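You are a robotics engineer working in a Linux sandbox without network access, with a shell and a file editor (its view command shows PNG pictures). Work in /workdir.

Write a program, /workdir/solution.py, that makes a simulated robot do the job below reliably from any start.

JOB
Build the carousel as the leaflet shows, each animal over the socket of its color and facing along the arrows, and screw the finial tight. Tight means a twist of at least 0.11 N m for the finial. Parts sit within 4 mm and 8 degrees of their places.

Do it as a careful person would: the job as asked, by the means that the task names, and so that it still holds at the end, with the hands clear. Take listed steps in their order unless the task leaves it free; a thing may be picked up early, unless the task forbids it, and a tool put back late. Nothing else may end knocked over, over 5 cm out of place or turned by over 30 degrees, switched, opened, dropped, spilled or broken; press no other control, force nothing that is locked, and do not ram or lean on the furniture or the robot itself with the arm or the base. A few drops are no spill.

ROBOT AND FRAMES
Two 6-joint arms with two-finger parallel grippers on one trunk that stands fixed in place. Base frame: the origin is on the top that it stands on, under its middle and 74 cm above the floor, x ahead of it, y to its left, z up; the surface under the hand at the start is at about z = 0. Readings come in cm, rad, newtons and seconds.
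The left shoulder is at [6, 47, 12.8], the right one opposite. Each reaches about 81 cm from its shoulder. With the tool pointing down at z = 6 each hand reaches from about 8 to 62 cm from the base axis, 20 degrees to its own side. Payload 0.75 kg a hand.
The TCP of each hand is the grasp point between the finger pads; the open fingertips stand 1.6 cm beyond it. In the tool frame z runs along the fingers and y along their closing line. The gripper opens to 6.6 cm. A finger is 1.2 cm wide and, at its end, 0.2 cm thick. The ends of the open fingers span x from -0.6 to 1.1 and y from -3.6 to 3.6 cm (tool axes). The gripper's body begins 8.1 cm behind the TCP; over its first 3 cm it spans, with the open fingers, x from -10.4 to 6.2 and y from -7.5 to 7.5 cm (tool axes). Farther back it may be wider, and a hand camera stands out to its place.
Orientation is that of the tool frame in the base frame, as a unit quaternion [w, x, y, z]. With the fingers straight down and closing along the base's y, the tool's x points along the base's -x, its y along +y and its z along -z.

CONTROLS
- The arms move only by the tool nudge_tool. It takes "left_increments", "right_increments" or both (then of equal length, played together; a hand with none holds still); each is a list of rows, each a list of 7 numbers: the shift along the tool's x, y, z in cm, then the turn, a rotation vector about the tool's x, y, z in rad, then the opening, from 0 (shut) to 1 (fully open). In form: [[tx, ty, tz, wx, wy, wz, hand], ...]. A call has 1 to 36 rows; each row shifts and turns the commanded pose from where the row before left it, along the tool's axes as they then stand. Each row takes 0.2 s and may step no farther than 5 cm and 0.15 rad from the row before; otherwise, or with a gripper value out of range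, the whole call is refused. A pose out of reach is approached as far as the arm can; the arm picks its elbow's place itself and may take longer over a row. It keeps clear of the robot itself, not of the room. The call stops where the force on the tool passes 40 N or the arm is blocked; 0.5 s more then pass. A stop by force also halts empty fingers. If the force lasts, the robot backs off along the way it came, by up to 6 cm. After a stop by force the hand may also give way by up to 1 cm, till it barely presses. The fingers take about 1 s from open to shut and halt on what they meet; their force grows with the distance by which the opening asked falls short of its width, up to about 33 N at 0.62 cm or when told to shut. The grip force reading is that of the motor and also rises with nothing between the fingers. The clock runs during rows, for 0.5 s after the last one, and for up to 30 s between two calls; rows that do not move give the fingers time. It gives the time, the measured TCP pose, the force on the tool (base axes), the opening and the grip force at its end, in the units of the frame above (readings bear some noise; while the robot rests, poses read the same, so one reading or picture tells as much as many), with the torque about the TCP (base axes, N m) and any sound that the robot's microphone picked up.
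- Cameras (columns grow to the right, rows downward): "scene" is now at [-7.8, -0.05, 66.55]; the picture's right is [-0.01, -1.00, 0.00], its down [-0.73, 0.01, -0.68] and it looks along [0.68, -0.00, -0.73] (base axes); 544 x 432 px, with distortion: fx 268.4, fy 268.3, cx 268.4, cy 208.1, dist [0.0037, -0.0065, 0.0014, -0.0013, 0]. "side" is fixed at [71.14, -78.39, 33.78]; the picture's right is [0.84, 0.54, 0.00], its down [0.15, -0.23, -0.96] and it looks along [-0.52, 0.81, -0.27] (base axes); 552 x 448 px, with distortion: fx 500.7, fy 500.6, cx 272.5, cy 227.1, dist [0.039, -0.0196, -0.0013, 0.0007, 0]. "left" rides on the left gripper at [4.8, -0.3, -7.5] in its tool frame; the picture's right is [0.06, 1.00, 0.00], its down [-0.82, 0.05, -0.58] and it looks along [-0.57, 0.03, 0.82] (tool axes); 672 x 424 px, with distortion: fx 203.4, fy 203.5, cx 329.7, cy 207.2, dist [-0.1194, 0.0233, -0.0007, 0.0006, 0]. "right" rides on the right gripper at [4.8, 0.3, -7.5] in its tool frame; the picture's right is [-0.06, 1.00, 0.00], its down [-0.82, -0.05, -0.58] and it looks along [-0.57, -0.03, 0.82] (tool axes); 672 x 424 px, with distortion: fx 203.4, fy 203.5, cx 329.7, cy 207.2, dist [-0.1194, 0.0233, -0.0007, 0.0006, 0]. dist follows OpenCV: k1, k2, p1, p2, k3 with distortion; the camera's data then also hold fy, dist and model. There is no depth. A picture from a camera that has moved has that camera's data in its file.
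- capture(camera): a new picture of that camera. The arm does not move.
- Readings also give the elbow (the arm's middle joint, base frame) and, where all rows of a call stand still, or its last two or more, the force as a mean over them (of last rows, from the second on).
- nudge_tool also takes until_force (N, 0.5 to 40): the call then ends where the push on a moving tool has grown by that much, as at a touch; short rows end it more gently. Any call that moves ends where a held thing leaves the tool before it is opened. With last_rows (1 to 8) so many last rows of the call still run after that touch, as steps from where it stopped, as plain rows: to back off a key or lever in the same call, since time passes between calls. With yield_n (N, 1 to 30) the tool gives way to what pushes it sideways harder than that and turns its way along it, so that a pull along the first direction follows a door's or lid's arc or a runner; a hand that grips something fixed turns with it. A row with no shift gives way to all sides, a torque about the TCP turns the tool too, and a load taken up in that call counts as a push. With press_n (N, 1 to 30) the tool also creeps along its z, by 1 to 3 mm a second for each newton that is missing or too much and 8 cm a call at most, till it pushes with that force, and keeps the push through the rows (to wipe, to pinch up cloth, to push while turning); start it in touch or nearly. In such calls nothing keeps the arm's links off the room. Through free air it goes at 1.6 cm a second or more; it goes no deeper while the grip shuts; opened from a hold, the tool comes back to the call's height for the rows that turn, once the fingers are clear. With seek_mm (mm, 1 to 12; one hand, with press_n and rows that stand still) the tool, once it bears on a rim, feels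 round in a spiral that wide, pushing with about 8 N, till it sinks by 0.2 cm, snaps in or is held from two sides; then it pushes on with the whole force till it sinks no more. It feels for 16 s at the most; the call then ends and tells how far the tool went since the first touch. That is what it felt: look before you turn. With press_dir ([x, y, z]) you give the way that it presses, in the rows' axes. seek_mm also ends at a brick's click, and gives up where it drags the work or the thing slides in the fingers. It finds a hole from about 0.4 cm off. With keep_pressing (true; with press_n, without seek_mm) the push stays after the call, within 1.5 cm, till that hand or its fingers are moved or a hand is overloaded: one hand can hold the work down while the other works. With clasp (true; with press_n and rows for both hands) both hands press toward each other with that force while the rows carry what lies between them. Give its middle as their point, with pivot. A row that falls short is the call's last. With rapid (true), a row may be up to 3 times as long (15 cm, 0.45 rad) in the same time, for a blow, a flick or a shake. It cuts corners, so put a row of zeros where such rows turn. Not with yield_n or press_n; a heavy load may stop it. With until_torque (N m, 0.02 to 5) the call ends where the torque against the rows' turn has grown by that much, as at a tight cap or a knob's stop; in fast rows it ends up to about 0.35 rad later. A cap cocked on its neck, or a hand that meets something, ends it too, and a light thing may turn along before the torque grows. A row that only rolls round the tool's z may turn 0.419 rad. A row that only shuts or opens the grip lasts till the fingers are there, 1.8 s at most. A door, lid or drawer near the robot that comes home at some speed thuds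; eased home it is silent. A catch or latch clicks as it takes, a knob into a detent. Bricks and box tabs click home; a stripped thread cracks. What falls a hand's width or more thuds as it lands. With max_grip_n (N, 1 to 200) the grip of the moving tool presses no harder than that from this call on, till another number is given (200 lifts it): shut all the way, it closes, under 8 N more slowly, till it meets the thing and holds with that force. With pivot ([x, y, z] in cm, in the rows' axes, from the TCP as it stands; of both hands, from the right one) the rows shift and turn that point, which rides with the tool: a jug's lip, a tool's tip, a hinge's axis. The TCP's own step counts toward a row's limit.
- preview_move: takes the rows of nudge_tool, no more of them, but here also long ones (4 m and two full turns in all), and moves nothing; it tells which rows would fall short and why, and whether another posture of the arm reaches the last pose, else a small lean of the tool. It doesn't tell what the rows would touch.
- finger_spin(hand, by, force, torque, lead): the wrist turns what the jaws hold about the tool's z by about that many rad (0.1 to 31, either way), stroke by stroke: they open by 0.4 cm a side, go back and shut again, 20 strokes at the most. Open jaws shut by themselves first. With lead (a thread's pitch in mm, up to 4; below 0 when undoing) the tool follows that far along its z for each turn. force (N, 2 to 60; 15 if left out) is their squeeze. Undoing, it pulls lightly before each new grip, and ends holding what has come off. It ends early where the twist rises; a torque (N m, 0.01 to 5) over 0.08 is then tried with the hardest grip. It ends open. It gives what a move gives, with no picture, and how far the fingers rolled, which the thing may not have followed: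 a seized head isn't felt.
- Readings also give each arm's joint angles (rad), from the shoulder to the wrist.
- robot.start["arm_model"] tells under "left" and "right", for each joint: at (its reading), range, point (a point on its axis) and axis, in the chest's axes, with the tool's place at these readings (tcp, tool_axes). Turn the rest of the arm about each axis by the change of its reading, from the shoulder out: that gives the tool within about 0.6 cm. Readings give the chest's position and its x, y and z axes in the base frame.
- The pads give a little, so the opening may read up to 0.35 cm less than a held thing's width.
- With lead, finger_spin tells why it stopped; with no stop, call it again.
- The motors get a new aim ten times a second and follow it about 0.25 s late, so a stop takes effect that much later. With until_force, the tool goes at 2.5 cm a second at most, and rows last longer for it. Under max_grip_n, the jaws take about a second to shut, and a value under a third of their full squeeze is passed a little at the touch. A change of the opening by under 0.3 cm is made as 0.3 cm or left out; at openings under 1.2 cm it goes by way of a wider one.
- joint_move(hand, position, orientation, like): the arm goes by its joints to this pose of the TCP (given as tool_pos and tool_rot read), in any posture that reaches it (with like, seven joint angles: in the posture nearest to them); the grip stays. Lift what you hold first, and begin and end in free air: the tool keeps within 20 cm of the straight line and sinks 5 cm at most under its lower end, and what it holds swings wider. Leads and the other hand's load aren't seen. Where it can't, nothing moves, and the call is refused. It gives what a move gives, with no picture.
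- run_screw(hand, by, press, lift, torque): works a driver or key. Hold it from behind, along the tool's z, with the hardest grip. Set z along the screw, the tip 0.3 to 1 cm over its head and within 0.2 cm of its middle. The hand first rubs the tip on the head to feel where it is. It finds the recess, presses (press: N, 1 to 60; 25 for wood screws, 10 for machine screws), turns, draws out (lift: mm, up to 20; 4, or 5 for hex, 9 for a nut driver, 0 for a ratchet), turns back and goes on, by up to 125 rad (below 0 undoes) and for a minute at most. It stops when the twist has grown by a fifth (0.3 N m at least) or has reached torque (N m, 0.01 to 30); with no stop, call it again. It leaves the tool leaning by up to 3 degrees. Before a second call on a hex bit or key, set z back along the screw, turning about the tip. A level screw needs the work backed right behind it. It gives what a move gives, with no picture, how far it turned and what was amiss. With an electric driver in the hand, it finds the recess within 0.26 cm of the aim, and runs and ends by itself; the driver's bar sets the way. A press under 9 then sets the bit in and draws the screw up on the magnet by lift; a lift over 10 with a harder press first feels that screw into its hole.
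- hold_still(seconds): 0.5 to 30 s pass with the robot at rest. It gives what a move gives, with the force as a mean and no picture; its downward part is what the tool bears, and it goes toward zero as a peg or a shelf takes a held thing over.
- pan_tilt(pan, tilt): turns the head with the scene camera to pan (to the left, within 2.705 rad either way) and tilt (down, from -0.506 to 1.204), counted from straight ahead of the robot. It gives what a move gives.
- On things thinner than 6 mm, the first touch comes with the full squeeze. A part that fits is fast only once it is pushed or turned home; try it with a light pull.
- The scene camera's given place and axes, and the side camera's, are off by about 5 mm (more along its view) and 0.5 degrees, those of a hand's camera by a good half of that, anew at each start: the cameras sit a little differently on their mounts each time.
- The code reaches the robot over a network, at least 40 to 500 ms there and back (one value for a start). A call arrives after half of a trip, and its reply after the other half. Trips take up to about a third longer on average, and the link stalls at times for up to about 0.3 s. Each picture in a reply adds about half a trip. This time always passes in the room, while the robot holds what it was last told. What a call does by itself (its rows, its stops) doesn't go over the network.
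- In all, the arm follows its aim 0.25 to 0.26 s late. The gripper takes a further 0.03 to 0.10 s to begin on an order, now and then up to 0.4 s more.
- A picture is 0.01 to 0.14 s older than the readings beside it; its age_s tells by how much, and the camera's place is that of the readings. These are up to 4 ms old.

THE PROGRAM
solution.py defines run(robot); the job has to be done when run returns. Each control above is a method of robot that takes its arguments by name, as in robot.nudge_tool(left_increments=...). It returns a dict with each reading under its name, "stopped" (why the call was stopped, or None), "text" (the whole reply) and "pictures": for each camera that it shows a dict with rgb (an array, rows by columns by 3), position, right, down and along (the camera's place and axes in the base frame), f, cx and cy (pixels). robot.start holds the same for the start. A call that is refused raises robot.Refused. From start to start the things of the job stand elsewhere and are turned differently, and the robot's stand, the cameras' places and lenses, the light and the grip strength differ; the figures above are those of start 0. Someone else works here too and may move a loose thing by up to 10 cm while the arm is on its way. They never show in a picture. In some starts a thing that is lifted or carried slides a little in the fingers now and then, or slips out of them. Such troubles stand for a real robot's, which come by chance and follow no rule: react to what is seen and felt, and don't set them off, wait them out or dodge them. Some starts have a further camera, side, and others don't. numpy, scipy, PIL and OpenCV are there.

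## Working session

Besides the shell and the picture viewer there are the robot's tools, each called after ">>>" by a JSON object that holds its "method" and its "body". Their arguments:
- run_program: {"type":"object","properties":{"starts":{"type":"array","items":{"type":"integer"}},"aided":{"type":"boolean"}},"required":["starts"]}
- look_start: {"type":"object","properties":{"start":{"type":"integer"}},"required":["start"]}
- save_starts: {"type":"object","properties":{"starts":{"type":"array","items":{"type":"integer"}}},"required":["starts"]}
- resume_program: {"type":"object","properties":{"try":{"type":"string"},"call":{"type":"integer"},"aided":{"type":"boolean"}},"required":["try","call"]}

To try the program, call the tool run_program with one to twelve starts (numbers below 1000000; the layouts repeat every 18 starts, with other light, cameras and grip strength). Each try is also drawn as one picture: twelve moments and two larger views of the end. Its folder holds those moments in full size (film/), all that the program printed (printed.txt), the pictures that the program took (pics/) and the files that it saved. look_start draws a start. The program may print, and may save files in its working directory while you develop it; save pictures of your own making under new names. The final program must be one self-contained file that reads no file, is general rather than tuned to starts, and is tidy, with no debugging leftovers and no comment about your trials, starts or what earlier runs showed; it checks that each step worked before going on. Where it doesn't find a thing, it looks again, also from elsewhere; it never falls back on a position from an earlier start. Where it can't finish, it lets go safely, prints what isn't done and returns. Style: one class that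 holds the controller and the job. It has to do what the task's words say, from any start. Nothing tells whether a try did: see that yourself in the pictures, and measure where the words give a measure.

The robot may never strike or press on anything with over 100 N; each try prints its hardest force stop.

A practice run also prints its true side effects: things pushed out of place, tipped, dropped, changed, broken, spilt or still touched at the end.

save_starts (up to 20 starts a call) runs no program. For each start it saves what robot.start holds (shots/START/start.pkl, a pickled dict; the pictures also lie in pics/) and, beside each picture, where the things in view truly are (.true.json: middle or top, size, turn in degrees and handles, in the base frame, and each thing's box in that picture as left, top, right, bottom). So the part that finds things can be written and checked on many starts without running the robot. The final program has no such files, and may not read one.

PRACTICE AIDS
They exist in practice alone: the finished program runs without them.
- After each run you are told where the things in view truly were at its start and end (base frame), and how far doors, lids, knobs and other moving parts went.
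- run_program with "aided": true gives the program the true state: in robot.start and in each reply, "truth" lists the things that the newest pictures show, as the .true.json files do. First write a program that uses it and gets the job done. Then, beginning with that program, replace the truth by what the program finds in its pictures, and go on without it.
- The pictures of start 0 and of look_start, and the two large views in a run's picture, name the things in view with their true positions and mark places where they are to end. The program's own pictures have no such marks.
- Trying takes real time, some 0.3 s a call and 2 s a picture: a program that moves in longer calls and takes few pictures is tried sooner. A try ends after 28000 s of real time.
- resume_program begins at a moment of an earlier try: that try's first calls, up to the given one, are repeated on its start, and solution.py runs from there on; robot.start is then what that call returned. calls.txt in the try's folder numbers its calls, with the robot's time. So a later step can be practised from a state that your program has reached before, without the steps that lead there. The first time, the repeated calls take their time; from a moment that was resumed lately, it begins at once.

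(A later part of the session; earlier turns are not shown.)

```bash
cd /workdir && cat src/d_motion.py
```

```text
# ---------------------------------------------------------------- the builder

PLAY = np.array([0.0035, 0.013, 0.008, 0.006, 0.006, 0.006])
SAG = np.array([0, 0.005, 0.01, 0, 0, 0])
PARKED = np.array([0.0, -0.75, 2.15, 0.0, 1.3, 0.0])
PEDESTAL = ((12, -12.8, -10.5), (10.6, -10.5, -6), (12, -6, 3))  # radii and heights that a hand keeps from a shoulder
REGRASP = 5.0  # what it costs to set a part down on the way
STRAINED = 8.0  # what it costs to work at the very limits of an arm
FINIAL_FACETS = (43, 88, 118)  # leans, in degrees, at which the finial stays put
# target on the board (y toward the arm's side), azimuth from the arm's own (toward its side), tilt, roll
CALIBRATION_VIEWS = (((4, 33), 0, 5, 0), ((4, 28), 0, 25, 80), ((0, 0), 0, 15, 0), ((0, 0), 0, 35, 90),
                     ((0, 0), 25, 40, 180), ((0, 0), -25, 40, 180), ((0, 0), 0, 30, -90), ((-6, 14), 0, 0, -40))
STEPS = ((WASHER, None), (PLATFORM, None), (TEAL_DRUM, None), (YELLOW_DRUM, None),
         *((POLE, socket) for socket in SOCKET_PAINTS),
         (SHORT_BEAD, "yellow"), (SHORT_BEAD, "pink"), (LONG_BEAD, "green"), (LONG_BEAD, "blue"),
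         (RABBIT, "pink"), (DUCK, "yellow"), (SNAIL, "green"), (WHALE, "blue"), (CANOPY, None), (RING, None), (FINIAL, None))
# how a part may have slid between the pads: along the tool's x and z, and about its y
SLIPS = ((0, 0, 0), (0, 0, 0.15), (0, 0, -0.15), (0.35, 0.35, 0), (-0.35, 0.35, 0), (0, 0, 0.35), (0, 0, -0.35))
SEARCH_SPOTS = [(x, y * side, 2.0) for side in (1, -1) for x, y in ((-8, 8), (9, 9), (8, 30), (-16, 28))]
LOOKING_HEIGHT = 8.0  # keeps a searching hand above whatever may lie on the table unnoticed
FIRST_TURN = 42 * DEG  # enough for the finial to catch the thread
TWIST = 0.14  # N m at which the finial counts as tight, with a margin over the 0.11 asked for
NEARBY = np.r_[np.zeros((1, 3)), lathe([(0.1, 0)], sides=6)]
AROUND = np.stack(np.meshgrid(*[np.linspace(-0.6, 0.6, 31)] * 2, [0.0]), -1)[:, :, 0]  # where a mouth may lie from its sighting
DABS = (5, 6, 7, 7)  # how often a held part is dabbed at its mouth after each sighting
EMPTY = 0.25  # shut fingers that read less than this hold nothing
MOVES = 20  # how many moves one step may take


class Setback(Exception):
    """A step went wrong in a way that a fresh look and another try may mend."""


class CarouselBuilder:
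    """Holds the arms' controller, what is known of the scene, and the job."""

    def __init__(self, robot):
        self.robot = robot
        self.arms = [SimpleNamespace(name=name, side=side, shoulder=shift([6, 47 * side, 12.8]), base=None,
                                     offsets=np.zeros(6), mount=CAMERA_MOUNT[name], gain=np.ones(3), opening=WIDEST,
                                     sag=SAG, mast=MAST_TOP * UP, load=None, parked=False, adrift=True)
                     for name, side in (("left", 1), ("right", -1))]
        self.read(robot.start)
        for arm in self.arms:
            arm.base, arm.command = arm.shoulder, arm.reading
        self.fixtures, self.things = [], []
        self.head_gain, self.to_world = np.ones(3), np.eye(4)
        self.shunned = []  # tool poses in which taking a part has failed
        self.tight = False

    # ---- moving the arms

    def read(self, reply):
        for arm in self.arms:
            w, x, y, z = reply[arm.name + "_tool_rot"]
            pose = shift(reply[arm.name + "_tool_pos"])
            pose[:3, :3] = Rotation.from_quat([x, y, z, w]).as_matrix()
            arm.reading = backward(inverse(arm.shoulder) @ pose)
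            arm.joints = arm.reading + arm.offsets
            arm.width, arm.force, arm.posture = (reply[f"{arm.name}_{key}"] for key in ("width", "force", "joint angles"))
        return reply

    @staticmethod
    def tool(arm, joints=None):
        return arm.base @ forward(arm.joints if joints is None else joints)

    @staticmethod
    def solve(arm, poses):
        """Joint angles for tool poses, and how far each stays within the arm's limits (below 0: outside)."""
        local = inverse(arm.base) @ poses
        joints = backward(local)
        joints[..., 5] = wrap(joints[..., 5] - arm.offsets[5]) + arm.offsets[5]
        read = joints - arm.offsets
        room = np.minimum(read - LOWEST, HIGHEST - read).min(-1)
        room = np.minimum(room, (read[..., 2] - UPPER_BEND - 0.2) / 2)
        return joints, np.minimum(room, (WRIST_REACH - length(spot_of(local, -HAND * UP))) / 10)

    def drive(self, arm, commands, speed, **options):
        """Sends joint commands as rows of tool steps, at most `speed` cm each."""
        corners = np.vstack([arm.command, commands])
        marks = np.linspace(0, len(corners) - 1, 40 * len(corners))
        dense = np.stack([np.interp(marks, np.arange(len(corners)), column) for column in corners.T], 1)
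        poses = forward(dense)
        turns = np.arccos(np.clip((np.einsum("nij,nij->n", poses[1:, :3, :3], poses[:-1, :3, :3]) - 1) / 2, -1, 1))
        effort = np.max([length(np.diff(poses[:, :3, 3], axis=0)) / speed, turns / min(0.14, 0.07 * speed),
                         np.abs(np.diff(dense, axis=0)).max(1) / 0.16], 0)
        effort = np.r_[0, np.cumsum(effort + 1e-9)]
        marks = np.linspace(0, effort[-1], int(effort[-1]) + 2)
        waypoints = np.stack([np.interp(marks, effort, column) for column in dense.T], 1)
        self.play(arm, waypoints[1:], **options)

    def play(self, arm, commands, **options):
        """Sends joint commands, one a row."""
        arm.parked = False
        for first in range(0, len(commands), 36):
            poses = forward(np.vstack([arm.command, commands[first:first + 36]]))
            rows = [[*map(float, untwist(step)), float(arm.opening / WIDEST)] for step in inverse(poses[:-1]) @ poses[1:]]
            reply = self.read(self.robot.nudge_tool(**{arm.name + "_increments": rows}, **options))
            arm.command = commands[first + len(rows) - 1]
            if reply["stopped"] or "out of reach" in reply["text"] or np.abs(wrap(arm.reading - arm.command)).max() > 0.2:
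                arm.command, arm.adrift = arm.reading, True
                raise Setback(f"the {arm.name} arm stopped: {reply['stopped'] or 'short of its goal'}")

    def anchor(self, arm):
        """Gives the arm an absolute aim where it stands, so that its command is known exactly."""
        joints = np.clip(arm.reading - arm.sag, LOWEST, HIGHEST)
        pose = arm.shoulder @ forward(joints)
        x, y, z, w = Rotation.from_matrix(pose[:3, :3]).as_quat().tolist()
        with suppress(self.robot.Refused):
            reply = self.read(self.robot.joint_move(hand=arm.name, position=pose[:3, 3].tolist(), orientation=[w, x, y, z],
                                                    like=list(map(float, arm.posture))))
            arm.command, arm.adrift = joints, bool(reply["stopped"])

    def glide(self, arm, path, speed=1.0, free=True, **options):
        """Follows joint angles, leading each joint by its play; in free air, also learns how the joints sag."""
        if arm.adrift:
            self.anchor(arm)
        reached, command, ways, commands = arm.joints, arm.command, np.zeros(6), []
        for goal in np.atleast_2d(path):
            moving = np.abs(goal - reached) > 0.0012
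            ways = np.where(moving, np.sign(goal - reached), ways)
            command = np.where(moving, goal - arm.offsets - arm.sag + ways * PLAY, command)
            reached = np.where(moving, goal, reached)
            commands.append(np.clip(command, LOWEST, HIGHEST))
        self.drive(arm, commands, speed, **options)
        if free:
            sag = np.clip(arm.reading - arm.command + ways * PLAY, -0.06, 0.06)
            arm.sag = np.where(ways != 0, sag, arm.sag)

    def line(self, arm, goal, start=None, joints=None):
        """Joint angles along the tool's straight way to a pose."""
        start = self.tool(arm) if start is None else start
        step = untwist(inverse(start) @ goal)
        count = int(length(step[:3]) / 1.5 + length(step[3:]) / 0.1) + 1
        path = self.solve(arm, np.array([start @ twist(step * k / count) for k in range(1, count + 1)]))[0]
        path[:, 5] = np.unwrap(np.r_[(arm.joints if joints is None else joints)[5], path[:, 5]])[1:]
        return path

    def slide(self, arm, goal, speed=1.0, tolerance=None):
        """Moves straight to a pose; with a tolerance, corrects until the tool is read there."""
        self.glide(arm, self.line(arm, goal), speed)
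        for _ in range(4 if tolerance else 0):
            start = self.tool(arm)[:3, 3]
            miss = length(goal[:3, 3] - start)
            landed = arm.force[2] > 13 and start[2] > goal[2, 3] + 0.1
            if landed and miss > 0.55:
                raise Setback(f"the {arm.name} hand has come down on something")
            if landed or miss < tolerance:
                break
            self.glide(arm, self.line(arm, goal)[-1])
            if miss > max(0.6, 4 * length(self.tool(arm)[:3, 3] - start)):
                raise Setback(f"something is in the way of the {arm.name} hand")

    def rise(self, arm, height):
        """Lifts the tool straight up, as far as the arm reaches."""
        goals = shift(np.outer(np.linspace(height, 0.5, 8), UP)) @ self.tool(arm)
        reached = self.solve(arm, goals)[1] > 0
        if reached.any():
            self.slide(arm, goals[reached.argmax()], speed=1.5)

    def grip(self, arm, opening, **options):
        arm.opening = float(np.clip(opening, 0, WIDEST))
        self.play(arm, np.tile(arm.command, (2, 1)), **options)

    # ---- keeping clear

    def solids(self, without=None, floors=True):
        result = self.fixtures + FLOORS * floors
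        for thing in self.things:
            if thing is without:
                continue
            if thing.sure or thing.shape.rounded:
                result += [solid(piece, thing.shape.rounded, thing.pose) for piece in thing.shape.pieces]
            else:
                result.append(solid(lathe([(3, 0), (3, 4)]), True, thing.pose))
        return result

    def clearance(self, arm, joints, balls, solids):
        return self.gaps(arm, joints, balls, solids).min(-1)

    def gaps(self, arm, joints, balls, solids, horizon=9.0):
        """How far the forearm, and balls that ride with the tool, stay from the solids."""
        poses = self.tool(arm, joints)
        elbow = spot_of(arm.base @ turn(Z, joints[..., 0]) @ turn(Y, joints[..., 1]), UPPER_ARM)
        wrist = spot_of(poses, -HAND * UP)
        forearm = wrist[..., None, :] + np.linspace(0.1, 0.7, 6)[:, None] * (elbow - wrist)[..., None, :]
        points = np.concatenate([carry(poses, balls[:, :3]), forearm], -2)
        return distance(solids, points, horizon) - np.r_[balls[:, 3], np.full(6, 4.0)]

    def bulk(self, arm):
        """Balls that cover the gripper and what it holds."""
        if arm.load is None:
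            return hand_balls(max(arm.opening, arm.width))
        shape = arm.load.shape
        points = np.concatenate([shape.middle + (shape.corners[::2] - shape.middle) * scale for scale in (1, 0.66, 0.33)])
        return np.vstack([hand_balls(arm.width), np.c_[carry(arm.hold, points), np.full(len(points), 0.1)]])

    def raised(self, arm, joints, rise, radius):
        """Joint angles that lift the tool and draw the wrist in, turning the tool as little as can be."""
        now, height = unbend(joints)
        height = min(height + rise, 50)
        inward = now - min(now, radius, np.sqrt((WRIST_REACH - 1) ** 2 - height ** 2))
        step = spot_of(turn(Z, joints[0]), (-inward, 0, height - unbend(joints)[1]))
        result = joints + wrap(backward(shift(step) @ forward(joints)) - joints)
        return np.clip(result, LOWEST + arm.offsets + 0.03, HIGHEST + arm.offsets - 0.03)

    def travel(self, arm, goal, margin=2.0, opening=None):
        """Gets the other arm out of the way and goes to joint angles; a new opening is taken once there is room for it."""
        for other in self.arms:
            if other is not arm and not other.parked:
                self.park(other)
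        if opening and self.clearance(arm, arm.joints, hand_balls(opening), self.solids()) > 0.4:
            arm.opening = opening
        self.cross(arm, goal, margin)
        if opening and arm.opening != opening:
            self.grip(arm, opening)

    def cross(self, arm, goal, margin):
        """Goes to joint angles by the lowest way that keeps a margin from everything."""
        if arm.load is None and np.abs(arm.sag - SAG).max() > 0.025:
            arm.sag, arm.adrift = SAG, True
        balls, solids, ends = self.bulk(arm), self.solids(arm.load), (arm.joints, goal)
        gaps = self.clearance(arm, np.array(ends), balls, solids)
        tips = self.tool(arm, np.array(ends))[:, :3, 3]
        best = (-np.inf, None)
        for level, radius in ((0, 60), (10, 60), (16, 60), (24, 60), (29, 60), (24, 36), (34, 40), (40, 26)):
            way = [[self.raised(arm, end, max(0, level - tip[2]) * share, 60 + (radius - 60) * (share > 1 - 1e-6))
                    for share in (0.25, 0.5, 0.75, 1)] for end, tip in zip(ends, tips)]
            corners = [ends[0], *way[0], *way[1][::-1], goal] if level else ends
            path = np.concatenate([np.linspace(a, b, int(np.abs(b - a) @ [40, 40, 35, 12, 14, 8]) + 2)[1:]
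                                   for a, b in zip(corners, corners[1:])])
            away = length(self.tool(arm, path)[:, None, :3, 3] - tips)
            needed = np.minimum(margin, (gaps - 0.25 + 0.12 * away).min(1))
            spare = (self.clearance(arm, path, balls, solids) - needed).min()
            best = max(best, (spare, path), key=lambda option: option[0])
            if spare >= 0:
                break
        self.glide(arm, best[1], speed=3.0 if arm.load else 4.0)

    def park(self, arm):
        self.cross(arm, PARKED, 3.0)
        arm.parked = True

    # ---- calibration

    def look(self, arm):
        picture = self.robot.capture(camera=arm.name)["pictures"][arm.name]
        reading = backward(inverse(arm.shoulder) @ picture_pose(picture) @ inverse(CAMERA_MOUNT[arm.name]))
        arm.view = self.hand_view(arm, picture, reading, arm.width)
        return arm.view

    def hand_view(self, arm, picture, reading, width):
        tool = self.tool(arm, reading + arm.offsets)
        view = make_view(picture, tool @ arm.mount, arm.gain)
        view.tool, view.reading = tool, reading
        fingers, dark = silhouette(view, finger_pieces(width), tool), (view.hsv[..., 2] < 0.3) & (view.hsv[..., 1] < 0.5)
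        view.free = ~widen(~widen(~fingers, 3) | widen(fingers, 6) & dark, 2)
        return view

    def viewpoint(self, arm, target, attitude, span, angle=14 * DEG):
        """Tool poses that show a target just beyond the fingertips, `span` from the camera."""
        ahead = arm.mount[:3, 3] + span * np.array([-np.sin(angle), 0, np.cos(angle)])
        return shift(target) @ attitude @ shift(-ahead)

    def bearing(self, arm, spot):
        return heading(np.asarray(spot)[..., :2] - arm.base[:2, 3])

    def find_board(self):
        """Finds the work board with the head camera and makes it the world's frame."""
        for pan, tilt in ((0, 1.0), (0, 0.8), (0.4, 0.9), (-0.4, 0.9)):
            self.robot.pan_tilt(pan=pan, tilt=tilt)
            picture = self.robot.capture(camera="scene")["pictures"]["scene"]
            view = make_view(picture, picture_pose(picture), np.ones(3))
            for blob in find_blobs(view, "purple", 600)[:3]:
                guess = shift(np.r_[ground(view, [centroid(blob)], 2.2)[0, :2], 0])
                self.head_gain = self.balance([view], guess)
                view = make_view(picture, view.pose, self.head_gain)
                step, share = align([(view, BOARD), (view, BASE)],
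                                    lambda x: [inverse(view.pose @ twist(x[3:])) @ guess @ twist([*x[:2], 0, 0, 0, x[2]])] * 2,
                                    [3, 3, 0.2] + [0.4] * 3 + [0.006] * 3, (16, 10, 6, 4, 3, 2))
                if share > 0.5:
                    return guess @ twist([*step[:2], 0, 0, 0, step[2]])
        raise Setback("the work board is not in view")

    @staticmethod
    def balance(views, board):
        """Color gains that give the board its own color."""
        samples = np.concatenate([view.picture["rgb"][silhouette(view, BOARD.pieces, board) & view.free][::7] for view in views])
        samples = samples[(np.ptp(samples, axis=1) < 0.4 * samples.max(1)) & (samples.max(1) < 185)]
        return BOARD_COLOR * 255 / np.median(samples, 0)

    def calibrate(self, arm):
        """Finds the joints' offsets and the camera's true mount from pictures of the board."""
        views = []
        for (x, y), azimuth, tilt, roll in CALIBRATION_VIEWS:
            target = (x, y * arm.side, 2.6)
            attitude = aim(self.bearing(arm, target) + azimuth * DEG * arm.side, (tilt + np.arange(0, 25, 4)) * DEG, roll * DEG)
            joints, room = self.solve(arm, self.viewpoint(arm, target, attitude, np.array(36 if y == 0 else 28)))
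            usable = (room > 0.05) & (self.clearance(arm, joints, self.bulk(arm), self.solids()) > 4)
            if usable.any():
                self.travel(arm, joints[usable.argmax()], margin=5)
                views.append(self.look(arm))
        arm.gain = self.balance(views, np.eye(4))
        views = [self.hand_view(arm, view.picture, view.reading, arm.width) for view in views]
        readings, base = np.array([view.reading for view in views]), arm.base
        spread = np.r_[[0.04] * 6, 0.8, 0.8, 0.25, [0.002] * 3, [0.3] * 3, [0.006] * 3]

        def cameras(x):
            return base @ twist(x[6:12]) @ forward(readings + x[:6]) @ CAMERA_MOUNT[arm.name] @ twist(x[12:])

        values = np.zeros(len(spread))
        for _ in range(3):
            marks = {}
            for k, (view, camera) in enumerate(zip(views, cameras(values))):
                view.pose = camera
                expected, blobs = silhouette(view, BASE.pieces, np.eye(4)) & view.free, find_blobs(view, "purple", 2500)
                if blobs and 0.6 < blobs[0].sum() / max(1, expected.sum()) < 1.6:
                    marks[k] = project(view, [BASE.middle])[0] + centroid(blobs[0]) - centroid(expected)
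            if len(marks) < 3:
                raise Setback(f"the {arm.name} camera does not show the base")
            values = least_squares(lambda x: np.r_[x / spread, np.concatenate(
                [pixels(views[k], spot_of(inverse(cameras(x)[k]), BASE.middle)) - mark for k, mark in marks.items()]) / 3],
                values, loss="soft_l1").x
        values, share = align([(view, shape) for view in views for shape in (BOARD, BASE)],
                              lambda x: np.repeat(inverse(cameras(x)), 2, 0), spread, (14, 9, 6, 4, 3, 2, 2), values)
        if share < 0.45:
            raise Setback(f"the {arm.name} camera's pictures do not fit the board")
        arm.offsets, arm.base = values[:6], base @ twist(values[6:12])
        arm.mount, arm.joints = CAMERA_MOUNT[arm.name] @ twist(values[12:]), arm.reading + values[:6]
        return share

    def prepare(self):
        """Clears the view, finds the board and calibrates both arms."""
        for arm in self.arms:
            self.slide(arm, shift([-3, 0, 32 - self.tool(arm)[2, 3]]) @ self.tool(arm), speed=4)
            self.glide(arm, [np.r_[0, arm.joints[1:]], PARKED], speed=4)
            arm.parked = True
        self.things = []
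        self.to_world = to_world = inverse(self.find_board())
        self.fixtures = FIXTURES + [solid(lathe([(6, 0), (6, 7)]), True, to_world),
                                    solid(block((-8, -3, 0), (3, 3, 70)), False, to_world)]
        for arm in self.arms:
            arm.base = to_world @ arm.shoulder
            self.fixtures += [solid(lathe([(radius, low), (radius, high)]), True, arm.base) for radius, low, high in PEDESTAL]
        for spot in RACK_SPOTS:
            self.note(POLE, shift(spot), True)
        self.note(WASHER, shift(WASHER_SPOT), True)
        for arm in self.arms:
            self.calibrate(arm)
```

```bash
cd /workdir && cat src/e_find.py
```

```text
    # ---- finding the parts

    def note(self, shape, pose, sure):
        thing = SimpleNamespace(shape=shape, pose=pose, sure=sure, seated=False, socket=None, area=0.0)
        self.things.append(thing)
        return thing

    def forget(self, thing):
        self.things = [other for other in self.things if other is not thing]

    def head_view(self):
        """A head picture, aligned with the board, with the arms and the leaflet masked."""
        picture = self.robot.capture(camera="scene")["pictures"]["scene"]
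        view = make_view(picture, self.to_world @ picture_pose(picture), self.head_gain)
        hidden = np.uint8(silhouette(view, [LEAFLET], np.eye(4)))
        for arm in self.arms:
            balls, tool = self.bulk(arm), self.tool(arm)
            elbow = spot_of(arm.base @ turn(Z, arm.joints[0]) @ turn(Y, arm.joints[1]), UPPER_ARM)
            links = np.r_[np.linspace(arm.base[:3, 3], elbow, 10), np.linspace(elbow, spot_of(tool, -HAND * UP), 10)]
            points = carry(inverse(view.pose), np.r_[carry(tool, balls[:, :3]), links])
            for point, radius in zip(points, np.r_[balls[:, 3], np.full(20, 4.0)] + 0.7):
                if point[2] > 10:
                    cv2.circle(hidden, np.int32(pixels(view, point)).tolist(), int(view.focal[0] * radius / point[2]), 1, -1)
        view.free = hidden == 0
        start = view.pose
        step, _ = align([(view, BOARD), (view, BASE)], lambda x: [inverse(start @ twist(x))] * 2,
                        [0.5] * 3 + [0.01] * 3, (8, 5, 3, 2))
        view.pose = start @ twist(step)
        return view

    def surveys(self):
        """Looks over the table ever more thoroughly, and pauses after each look."""
        table = carry(self.to_world, block((3, -54, 0), (63, 54, 0)))
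        yield self.survey(self.head_view(), table)
        for arm in self.arms:
            self.park(arm)
        yield self.survey(self.head_view(), table)
        for spot in SEARCH_SPOTS:
            for view in self.views_of(SimpleNamespace(shape=CANOPY, pose=shift(spot)), 1):
                yield self.survey(view, lathe([(16, 0)], spot))

    def survey(self, view, region):
        """Forgets things that a view shows to be gone, and notes the patches in a region that nothing explains."""
        free = view.free & ~silhouette(view, [LEAFLET], np.eye(4))
        view.free = free & ~self.drawn(view, [thing for thing in self.things if thing.seated])
        for thing in self.things:
            if not thing.seated and thing.shape is not POLE:
                shown = read_mask(view.free, project(view, carry(thing.pose, thing.shape.corners))).mean()
                least = 0.7 if thing.shape.radius > 5 else 0.35 if thing.sure else np.inf
                if shown > 0.6 and coverage(view, thing.shape, thing.pose)[1] < least:
                    self.forget(thing)
        view.free = free & silhouette(view, [region], np.eye(4))
        self.note_patches(view)

    @staticmethod
    def drawn(view, things):
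        return silhouette(view, [carry(thing.pose, piece) for thing in things for piece in thing.shape.pieces], np.eye(4))

    def bare_base(self, view):
        """The pixels in which the base shows."""
        covered = self.drawn(view, [thing for thing in self.things if thing.seated and thing.shape is PLATFORM])
        return silhouette(view, BASE.pieces, np.eye(4)) & widen(~covered, 2)

    def track_platform(self, view):
        """Measures how the platform has turned and shifted, and takes what rides on it along."""
        platform, free = self.seated(PLATFORM), view.free
        others = [t for t in self.things if t.sure and t.pose[2, 3] > platform.pose[2, 3] + 0.5 and (t.seated or t.shape.radius > 5)]
        view.free = free & ~widen(self.drawn(view, others) | silhouette(view, MAST.pieces, np.eye(4)), 1)
        guesses = [*platform.pose @ turn(Z, np.array([0, -0.08, 0.08, -0.2, 0.2])), turn_to_sockets([view], platform.pose)]
        found = [fit_pose([view], PLATFORM, pose, [0.2, 0.2, 0.1, 1e-4, 1e-4, 0.1], (6, 4, 3, 2)) for pose in guesses]
        votes = [sum(np.sum(silhouette(view, PLATFORM.coats[paint], pose) & view.free & (paint_map(view, paint) > 0.5))
                     for paint in SOCKET_PAINTS) * share * (1 + 0.1 * (k == 0)) for k, (pose, share) in enumerate(found)]
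        view.free = free
        if max(votes) > 0.8 * (view.focal[0] / length(view.pose[:3, 3] - platform.pose[:3, 3])) ** 2:
            pose = found[np.argmax(votes)][0]
            moved = shift([*pose[:2, 3], platform.pose[2, 3]]) @ turn(Z, heading(pose[:3, 0])) @ inverse(platform.pose)
            for thing in self.things:
                if thing is platform or thing.seated and thing.socket:
                    thing.pose = moved @ thing.pose

    def note_patches(self, view):
        """Notes a guess for each colored patch that no known thing explains."""
        scale = view.focal[0] / view.pose[2, 3]
        for shapes in ([PLATFORM], [CANOPY], *([s for s in SMALL_PARTS if s.patch == paint] for paint in PAINTS)):
            shapes = [shape for shape in shapes if self.wanted(shape)]
            if not shapes:
                continue
            paint, large = shapes[0].patch, shapes[0].radius > 5
            known = self.bare_base(view) & (paint == "purple") | silhouette(view, [
                carry(thing.pose, piece) for thing in self.things for coat, pieces in thing.shape.coats.items()
                for piece in pieces if paint in (coat, thing.shape.patch) or thing.shape.radius > 5 and not thing.sure], np.eye(4))
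            paint = "brass" if shapes[0] is WASHER else paint
            for blob in find_blobs(view, paint, (25 if large else 0.5) * scale ** 2, ~widen(known, int(0.7 * scale)), large * 1.5 * scale):
                rim = ground(view, np.argwhere(blob)[:, ::-1], 2.0)
                area = blob.sum() * (length(rim.mean(0) - view.pose[:3, 3]) / view.focal[0]) ** 2
                narrow, wide = sorted(cv2.minAreaRect(np.float32(rim[:, :2]))[1])
                if narrow > 11 and wide < 26 if large else 1 < area < 45:
                    shape = min(shapes, key=lambda s: abs(np.log(area / s.area)))
                    spot = (rim.min(0) + rim.max(0)) / 2
                    self.note(shape, shift([*spot[:2], self.floor(spot)]), False).area = area

    def wanted(self, shape):
        """Whether a part of this shape is not yet accounted for."""
        return sum(thing.shape is shape and thing.sure for thing in self.things) < shape.count

    @staticmethod
    def floor(spot):
        return BOARD_TOP * bool(np.all(np.abs(spot[:2] - BOARD.middle[:2]) < np.ptp(BOARD.corners[:, :2], axis=0) / 2))

    def mask(self, view, thing):
        """Masks what stands in front of a thing, and other things of its color."""
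        eye, spot = view.pose[:3, 3], spot_of(thing.pose, thing.shape.middle)
        heights, alike, ahead = carry(thing.pose, thing.shape.corners)[:, 2], [], []
        for shape, pose in [(MAST, np.eye(4)), *((t.shape, t.pose) for t in self.things if t is not thing and t.sure)]:
            threaded = shape in (MAST, POLE) and length(pose[:2, 3] - spot[:2]) < 0.8
            level = heights.max() if threaded else heights.min() + 0.15
            for paint, piece in ((paint, carry(pose, piece)) for paint, coat in shape.coats.items() for piece in coat):
                upper = np.maximum(piece, (-np.inf, -np.inf, level))
                if thing.shape.patch in (paint, shape.patch):
                    alike.append(piece)
                elif piece[:, 2].max() > level + 0.1 and (length(upper.mean(0)[:2] - eye[:2]) < length(spot[:2] - eye[:2]) + 0.8
                                                          or length(upper.mean(0) - eye) < length(spot - eye) - 1.5):
                    ahead.append(upper)
        view.free &= ~widen(silhouette(view, alike, np.eye(4)) | self.bare_base(view) & (thing.shape.patch == "purple"), 3)
        view.free &= ~widen(silhouette(view, ahead, np.eye(4)), 2)
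        return view

    def vantage(self, arm, thing, taken):
        """Joint angles for a clear, slanting look at a thing from a side not yet taken, and that side; or None."""
        spot, solids = spot_of(thing.pose, thing.shape.middle), self.solids(thing)
        azimuths, tilts, rolls, spans = np.array(list(product(range(-180, 180, 15), (0, 15, 30, 45), (0, 90, 180, -90), (0, 2.5, 5)))).T
        poses = self.viewpoint(arm, spot, aim(self.bearing(arm, spot) + azimuths * DEG, tilts * DEG, rolls * DEG),
                               (14 + 1.2 * max(thing.shape.radius, thing.shape.height / 2) + spans)[:, None])
        joints, room = self.solve(arm, poses)
        ways = unit((poses @ arm.mount)[:, :3, 3] - spot)
        costs = np.abs(joints - arm.joints) @ [1, 1, 1, 0.3, 0.3, 0.25] + 3 * np.abs(np.arccos(ways[:, 2]) - 33 * DEG) + spans / 8
        for way in taken:
            costs += 8 * np.maximum(0, 45 * DEG - np.arccos(np.clip(ways @ way, -1, 1)))
        costs[(room < 0.05) | (poses[:, 2, 3] < LOOKING_HEIGHT)] = np.inf
        order = np.argsort(costs)[:min(400, np.isfinite(costs).sum())]
        if not len(order):
            return None
        lines = spot + ways[order, None] * np.arange(2.0, 14)[:, None]
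        costs = costs[order] + 2.5 * np.maximum(0, 1.2 - distance(solids, lines).min(1))
        costs[self.clearance(arm, joints[order], hand_balls(WIDEST), self.solids()) < 1.8] = np.inf
        return (joints[order[costs.argmin()]], ways[order[costs.argmin()]]) if np.isfinite(costs.min()) else None

    def views_of(self, thing, count):
        """Yields close views of a thing, each from another side."""
        taken = []
        for arm in sorted(self.arms, key=lambda a: length(thing.pose[:2, 3] - a.base[:2, 3]) + 6 * a.parked):
            while not arm.load and len(taken) < count and (vantage := self.vantage(arm, thing, taken)):
                self.travel(arm, vantage[0], opening=WIDEST)
                taken.append(vantage[1])
                yield self.look(arm)

    def examine(self, thing):
        """Looks at a thing closely to tell what it is and how it lies; forgets it if it is not there."""
        spot, shapes = spot_of(thing.pose, thing.shape.middle), [thing.shape]
        if not thing.sure and thing.shape.radius < 5:
            shapes += [s for s in SMALL_PARTS if s.patch == thing.shape.patch and s is not thing.shape and self.wanted(s)]
        views, score = [], 0.0
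        for view in self.views_of(thing, 4):
            views.append(self.mask(view, thing))
            if len(views) > 1:
                shape, (pose, score) = max(((s, locate(views, s, spot)) for s in shapes), key=lambda option: option[1][1])
                if score > 0.75 or pose is None and len(views) > 2:
                    break
        if score < 0.55:
            self.forget(thing)
            return False
        thing.shape, thing.pose, thing.sure = shape, settle(views, shape, pose), True
        return True

    def find(self, station):
        """A loose part for a station, with its place and that of its neighbors known."""
        shape = station.shape
        for _ in self.surveys():
            guesses = [t for t in self.things if not t.sure and t.shape.patch == shape.patch and (t.shape.radius > 5) == (shape.radius > 5)]
            for guess in sorted(guesses, key=lambda t: t.shape is not shape):
                if self.wanted(shape):
                    self.examine(guess)
            if not self.wanted(shape):
                break
        else:
            self.examine(self.note(shape, station.seats[0], False))
        loose = [thing for thing in self.things if thing.shape is shape and thing.sure and not thing.seated]
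        if not loose:
            raise Setback(f"the {shape.name} is not in view")
        thing = min(loose, key=lambda t: min(length(t.pose[:2, 3] - station.mouth[:2]), 15))
        for other in self.things:
            if not other.sure and length(other.pose[:2, 3] - thing.pose[:2, 3]) < 6 + other.shape.radius + shape.radius:
                self.examine(other)
        return thing
```

```bash
cd /workdir && cat src/f_plan.py
```

```text
    # ---- planning a part's way to its place

    def station(self, shape, socket):
        """Where a part belongs: its seats with their costs, and the point at which it first meets its rod or socket."""
        below = [thing for thing in self.things if thing.seated and thing.socket == socket]
        if socket is None:
            seat, mouth = shift((BASE_TOP + sum(thing.shape.height for thing in below)) * UP), MAST_TOP * UP
        else:
            foot = self.seated(PLATFORM).pose @ turn(Z, SOCKET_PAINTS.index(socket) * np.pi / 2) @ shift([SOCKET_CIRCLE, 0, 0])
            rise = SOCKET_FLOOR if shape is POLE else SOCKET_TOP + sum(t.shape.height for t in below if t.shape is not POLE)
            seat = foot @ shift(rise * UP) @ turn(Z, np.pi / 2)
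            mouth = spot_of(foot, (SOCKET_TOP if shape is POLE else SOCKET_FLOOR + POLE.height) * UP)
        yaws = np.arange(24 if shape.rounded else 1) * 15 * DEG
        costs = 2 * np.sin(2 * yaws) ** 2 * (shape is PLATFORM)
        return SimpleNamespace(shape=shape, socket=socket, seats=seat @ turn(Z, yaws), costs=costs, mouth=mouth,
                               depth=mouth[2] - seat[2, 3])

    def seated(self, shape, socket=None):
        return next(thing for thing in self.things if thing.seated and thing.shape is shape and thing.socket == socket)

    def stretch(self, arm, tools, rise):
        """Joint angles for tool poses, and what it costs to work there and `rise` higher so near the arm's limits."""
        joints, room = self.solve(arm, tools)
        above, higher = self.solve(arm, shift(rise * UP) @ tools)
        room = np.minimum(room, higher)
        usable = (room > 0) & (np.abs(above - joints).max(-1) < 0.3 + 0.07 * rise)
        return joints, np.where(usable, 2 * np.exp(-np.maximum(room, 0) / 0.1) + STRAINED * (room < 0.04), np.inf)

    def crowding(self, arm, joints, widths, solids, give=0.0):
        """What it costs to have the hand at joint angles, opened round a width, so near the floor and the solids.

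        At a high cost, the hand may come nearer by `give` than it should.
        """
        costs = np.zeros(len(joints))
        for width in np.unique(widths):
            balls = hand_balls(min(width + SLACK, WIDEST))
            needed = np.r_[0.1 + 0.04 * (1.6 - balls[:, 2]), np.ones(6)]
            for bodies, weight, scale in ((FLOORS, 1.0, 0.15), (solids, 3.0, 0.4)):
                chosen = np.flatnonzero((widths == width) & np.isfinite(costs))
                spare = (self.gaps(arm, joints[chosen], balls, bodies, 6.0) - needed).min(1)
                costs[chosen] += np.where(spare < -give, np.inf, weight * np.exp(-np.maximum(spare, 0) / scale) + (10 - 40 * spare) * (spare < 0))
        return costs

    def rest_costs(self, arm, shape, poses, solids, allowed=True, give=0.0):
        """The cost of each hold on a part at each resting pose, and the best twin of that pose."""
        holds, turned = holds_of(shape.name), poses[:, None] @ twins(shape)
        upward = np.einsum("ptj,hkj->pthk", turned[..., 2, :3], holds.poses[:, 1:3, :3])
        costs = np.full(upward.shape[:3], np.inf)
        chosen = np.nonzero((np.abs(upward[..., 0]) < 0.5) & (upward[..., 1] < -0.5) & allowed)
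        tools = turned[chosen[:2]] @ inverse(holds.poses)[chosen[2]]
        joints, strain = self.stretch(arm, tools, 5.0)
        for failed in self.shunned:
            strain += 2.0 * (length(tools[:, :3, 3] - failed[:3, 3]) < 2) * (np.sum(tools[:, :3, :3] * failed[:3, :3], (1, 2)) > 2.85)
        usable = np.isfinite(strain)
        strain[usable] += self.crowding(arm, joints[usable], holds.widths[chosen[2]][usable], solids, give)
        costs[chosen] = strain + holds.costs[chosen[2]] + 4 * upward[chosen][:, 0] ** 2
        return costs.min(1), costs.argmin(1)

    def lowering_costs(self, arm, station, entries, widths, solids):
        """The cost of threading a part from tool poses at the mouth, and how deep the hand can follow it."""
        least, lowest = min(station.depth, 1.2 + (station.shape is not WASHER) * 0.6), station.depth
        costs = self.stretch(arm, shift(-least * UP) @ entries, least + 3.0)[1]
        best, depths = np.full(len(entries), np.inf), np.zeros(len(entries))
        previous = self.solve(arm, entries)[0]
        if station.shape is FINIAL:
            turned, strain = self.stretch(arm, turn(Z, -FIRST_TURN) @ entries, 2.0)
            costs += strain + np.where(np.abs(turned - previous).max(1) < 1.3, 15 * (1 + entries[:, 2, 2]), np.inf)
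        for depth in (-1.5, *np.linspace(least, lowest, int((lowest - least) / 1.6) + 1)):
            chosen = np.flatnonzero(np.isfinite(costs))
            joints, room = self.solve(arm, shift(-depth * UP) @ entries[chosen])
            near = self.crowding(arm, joints, widths[chosen], solids)
            near[(room < 0.01) | (np.abs(joints - previous[chosen]).max(1) > 0.6)] = np.inf
            previous[chosen] = joints
            costs[chosen] += 0.25 * near
            total = costs[chosen] + near + (lowest - depth) * (0.25 if station.shape.rounded else 2.0)
            better = (total < best[chosen]) & (depth > 0)
            best[chosen[better]], depths[chosen[better]] = total[better], depth
        return best, depths

    def finish_costs(self, arm, station, solids):
        """The cost of each hold for putting a part in its place."""
        holds = holds_of(station.shape.name)
        chosen, costs = np.flatnonzero(np.isfinite(holds.threading)), np.full(len(holds.costs), np.inf)
        entries = shift(station.depth * UP) @ station.seats[:, None] @ inverse(holds.poses[chosen])
        lowering = self.lowering_costs(arm, station, entries.reshape(-1, 4, 4),
                                       np.tile(holds.widths[chosen], len(entries)), solids)[0]
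        costs[chosen] = (lowering.reshape(len(entries), -1) + station.costs[:, None]).min(0) + holds.threading[chosen]
        return costs

    def rests(self, thing, solids):
        """Poses in which a part may be set down on the way, each with a cost."""
        shape, reach = thing.shape, max(thing.shape.radius, thing.shape.height / 2)
        grid = np.array([(x, y, 0.0) for x in np.arange(-25, 14, 1.5) for y in np.arange(-38, 39, 1.5)])
        grid[:, 2] = [self.floor(spot) for spot in grid]
        edge = np.abs(np.max(np.abs(grid[:, :2] - BOARD.middle[:2]) - np.ptp(BOARD.corners[:, :2], axis=0) / 2, 1))
        room = np.minimum(distance(solids, grid + 0.8 * UP, 9.0 + reach), edge + 3.0) - reach
        grid, room = grid[(room > 2.5) & (edge > reach + 0.3)], room[(room > 2.5) & (edge > reach + 0.3)]
        if not len(grid):
            return np.zeros((0, 4, 4)), np.zeros(0)
        anchors = (thing.pose[:2, 3], (-18, 0), (-15, 10), (-15, -10), (0, 22), (0, -22), (8, 14), (8, -14))
        spots = grid[sorted({np.argmax(room - 0.35 * length(grid[:, :2] - anchor)) for anchor in anchors})]
        yaws = turn(Z, np.arange(12) * 30 * DEG)
        stands = [(np.eye(4), 0.0)] if len(twins(shape)) > 1 else [(yaw, 0.0) for yaw in yaws]
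        if shape is FINIAL:
            stands += [(yaw @ turn(Y, lean * DEG), 1 + lean / 30) for yaw in yaws for lean in FINIAL_FACETS
                       if (lean + 20) * DEG < lean_of(thing.pose)]
        if not shape.rounded:
            stands += [(yaw @ turn(X, lean * DEG), 0.0) for yaw in yaws for lean in (90, -90) if lean_of(thing.pose) > 0.5]
        if shape is POLE:
            stands = [(yaw @ turn(Y, np.pi / 2), 3.0) for yaw in yaws[:6]]
        poses, costs = [], []
        for spot, (attitude, cost) in product(spots, stands):
            middle = spot_of(attitude, shape.middle)
            poses.append(shift(spot - [*middle[:2], carry(attitude, shape.corners)[:, 2].min()]) @ attitude)
            costs.append(cost)
        return np.array(poses), np.array(costs)

    def plan(self, thing, station):
        """The next move of a part: the arm, the hold, the part's pose as it is taken, and a rest (None: its place)."""
        shape, solids = thing.shape, self.solids(thing, floors=False)
        picks, turned = map(np.array, zip(*(self.rest_costs(arm, shape, thing.pose[None], solids, give=0.5) for arm in self.arms)))
        picks, finish = picks[:, 0], np.array([self.finish_costs(arm, station, solids) for arm in self.arms])
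        onward, rests, table = np.full(picks.shape, np.inf), [], None
        if (picks + finish).min() > REGRASP:
            rests, extra = self.rests(thing, solids)
        if len(rests):
            allowed = (holds_of(shape.name).costs < 0.2) | np.isfinite(picks).any(0) | np.isfinite(finish).any(0)
            allowed |= not shape.rounded and lean_of(thing.pose) > 0.5
            table = np.array([self.rest_costs(arm, shape, rests, solids, allowed)[0] for arm in self.arms])
            value = REGRASP + extra + (table + finish[:, None]).min((0, 2))
            value = np.minimum(value, REGRASP + extra + (table + (table + value[:, None]).min(1, keepdims=True)).min((0, 2)))
            table = table + value[:, None]
            onward = table.min(1)
        totals = picks + np.minimum(finish, onward)
        side, hold = np.unravel_index(totals.argmin(), totals.shape)
        if np.isinf(totals[side, hold]):
            raise Setback(f"no way to take the {shape.name} to its place")
        return SimpleNamespace(arm=self.arms[side], hold=holds_of(shape.name).poses[hold], width=holds_of(shape.name).widths[hold],
                               pose=thing.pose @ twins(shape)[turned[side, 0, hold]], cost=totals[side, hold],
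                               rest=None if finish[side, hold] <= onward[side, hold] else rests[table[side, :, hold].argmin()])
```

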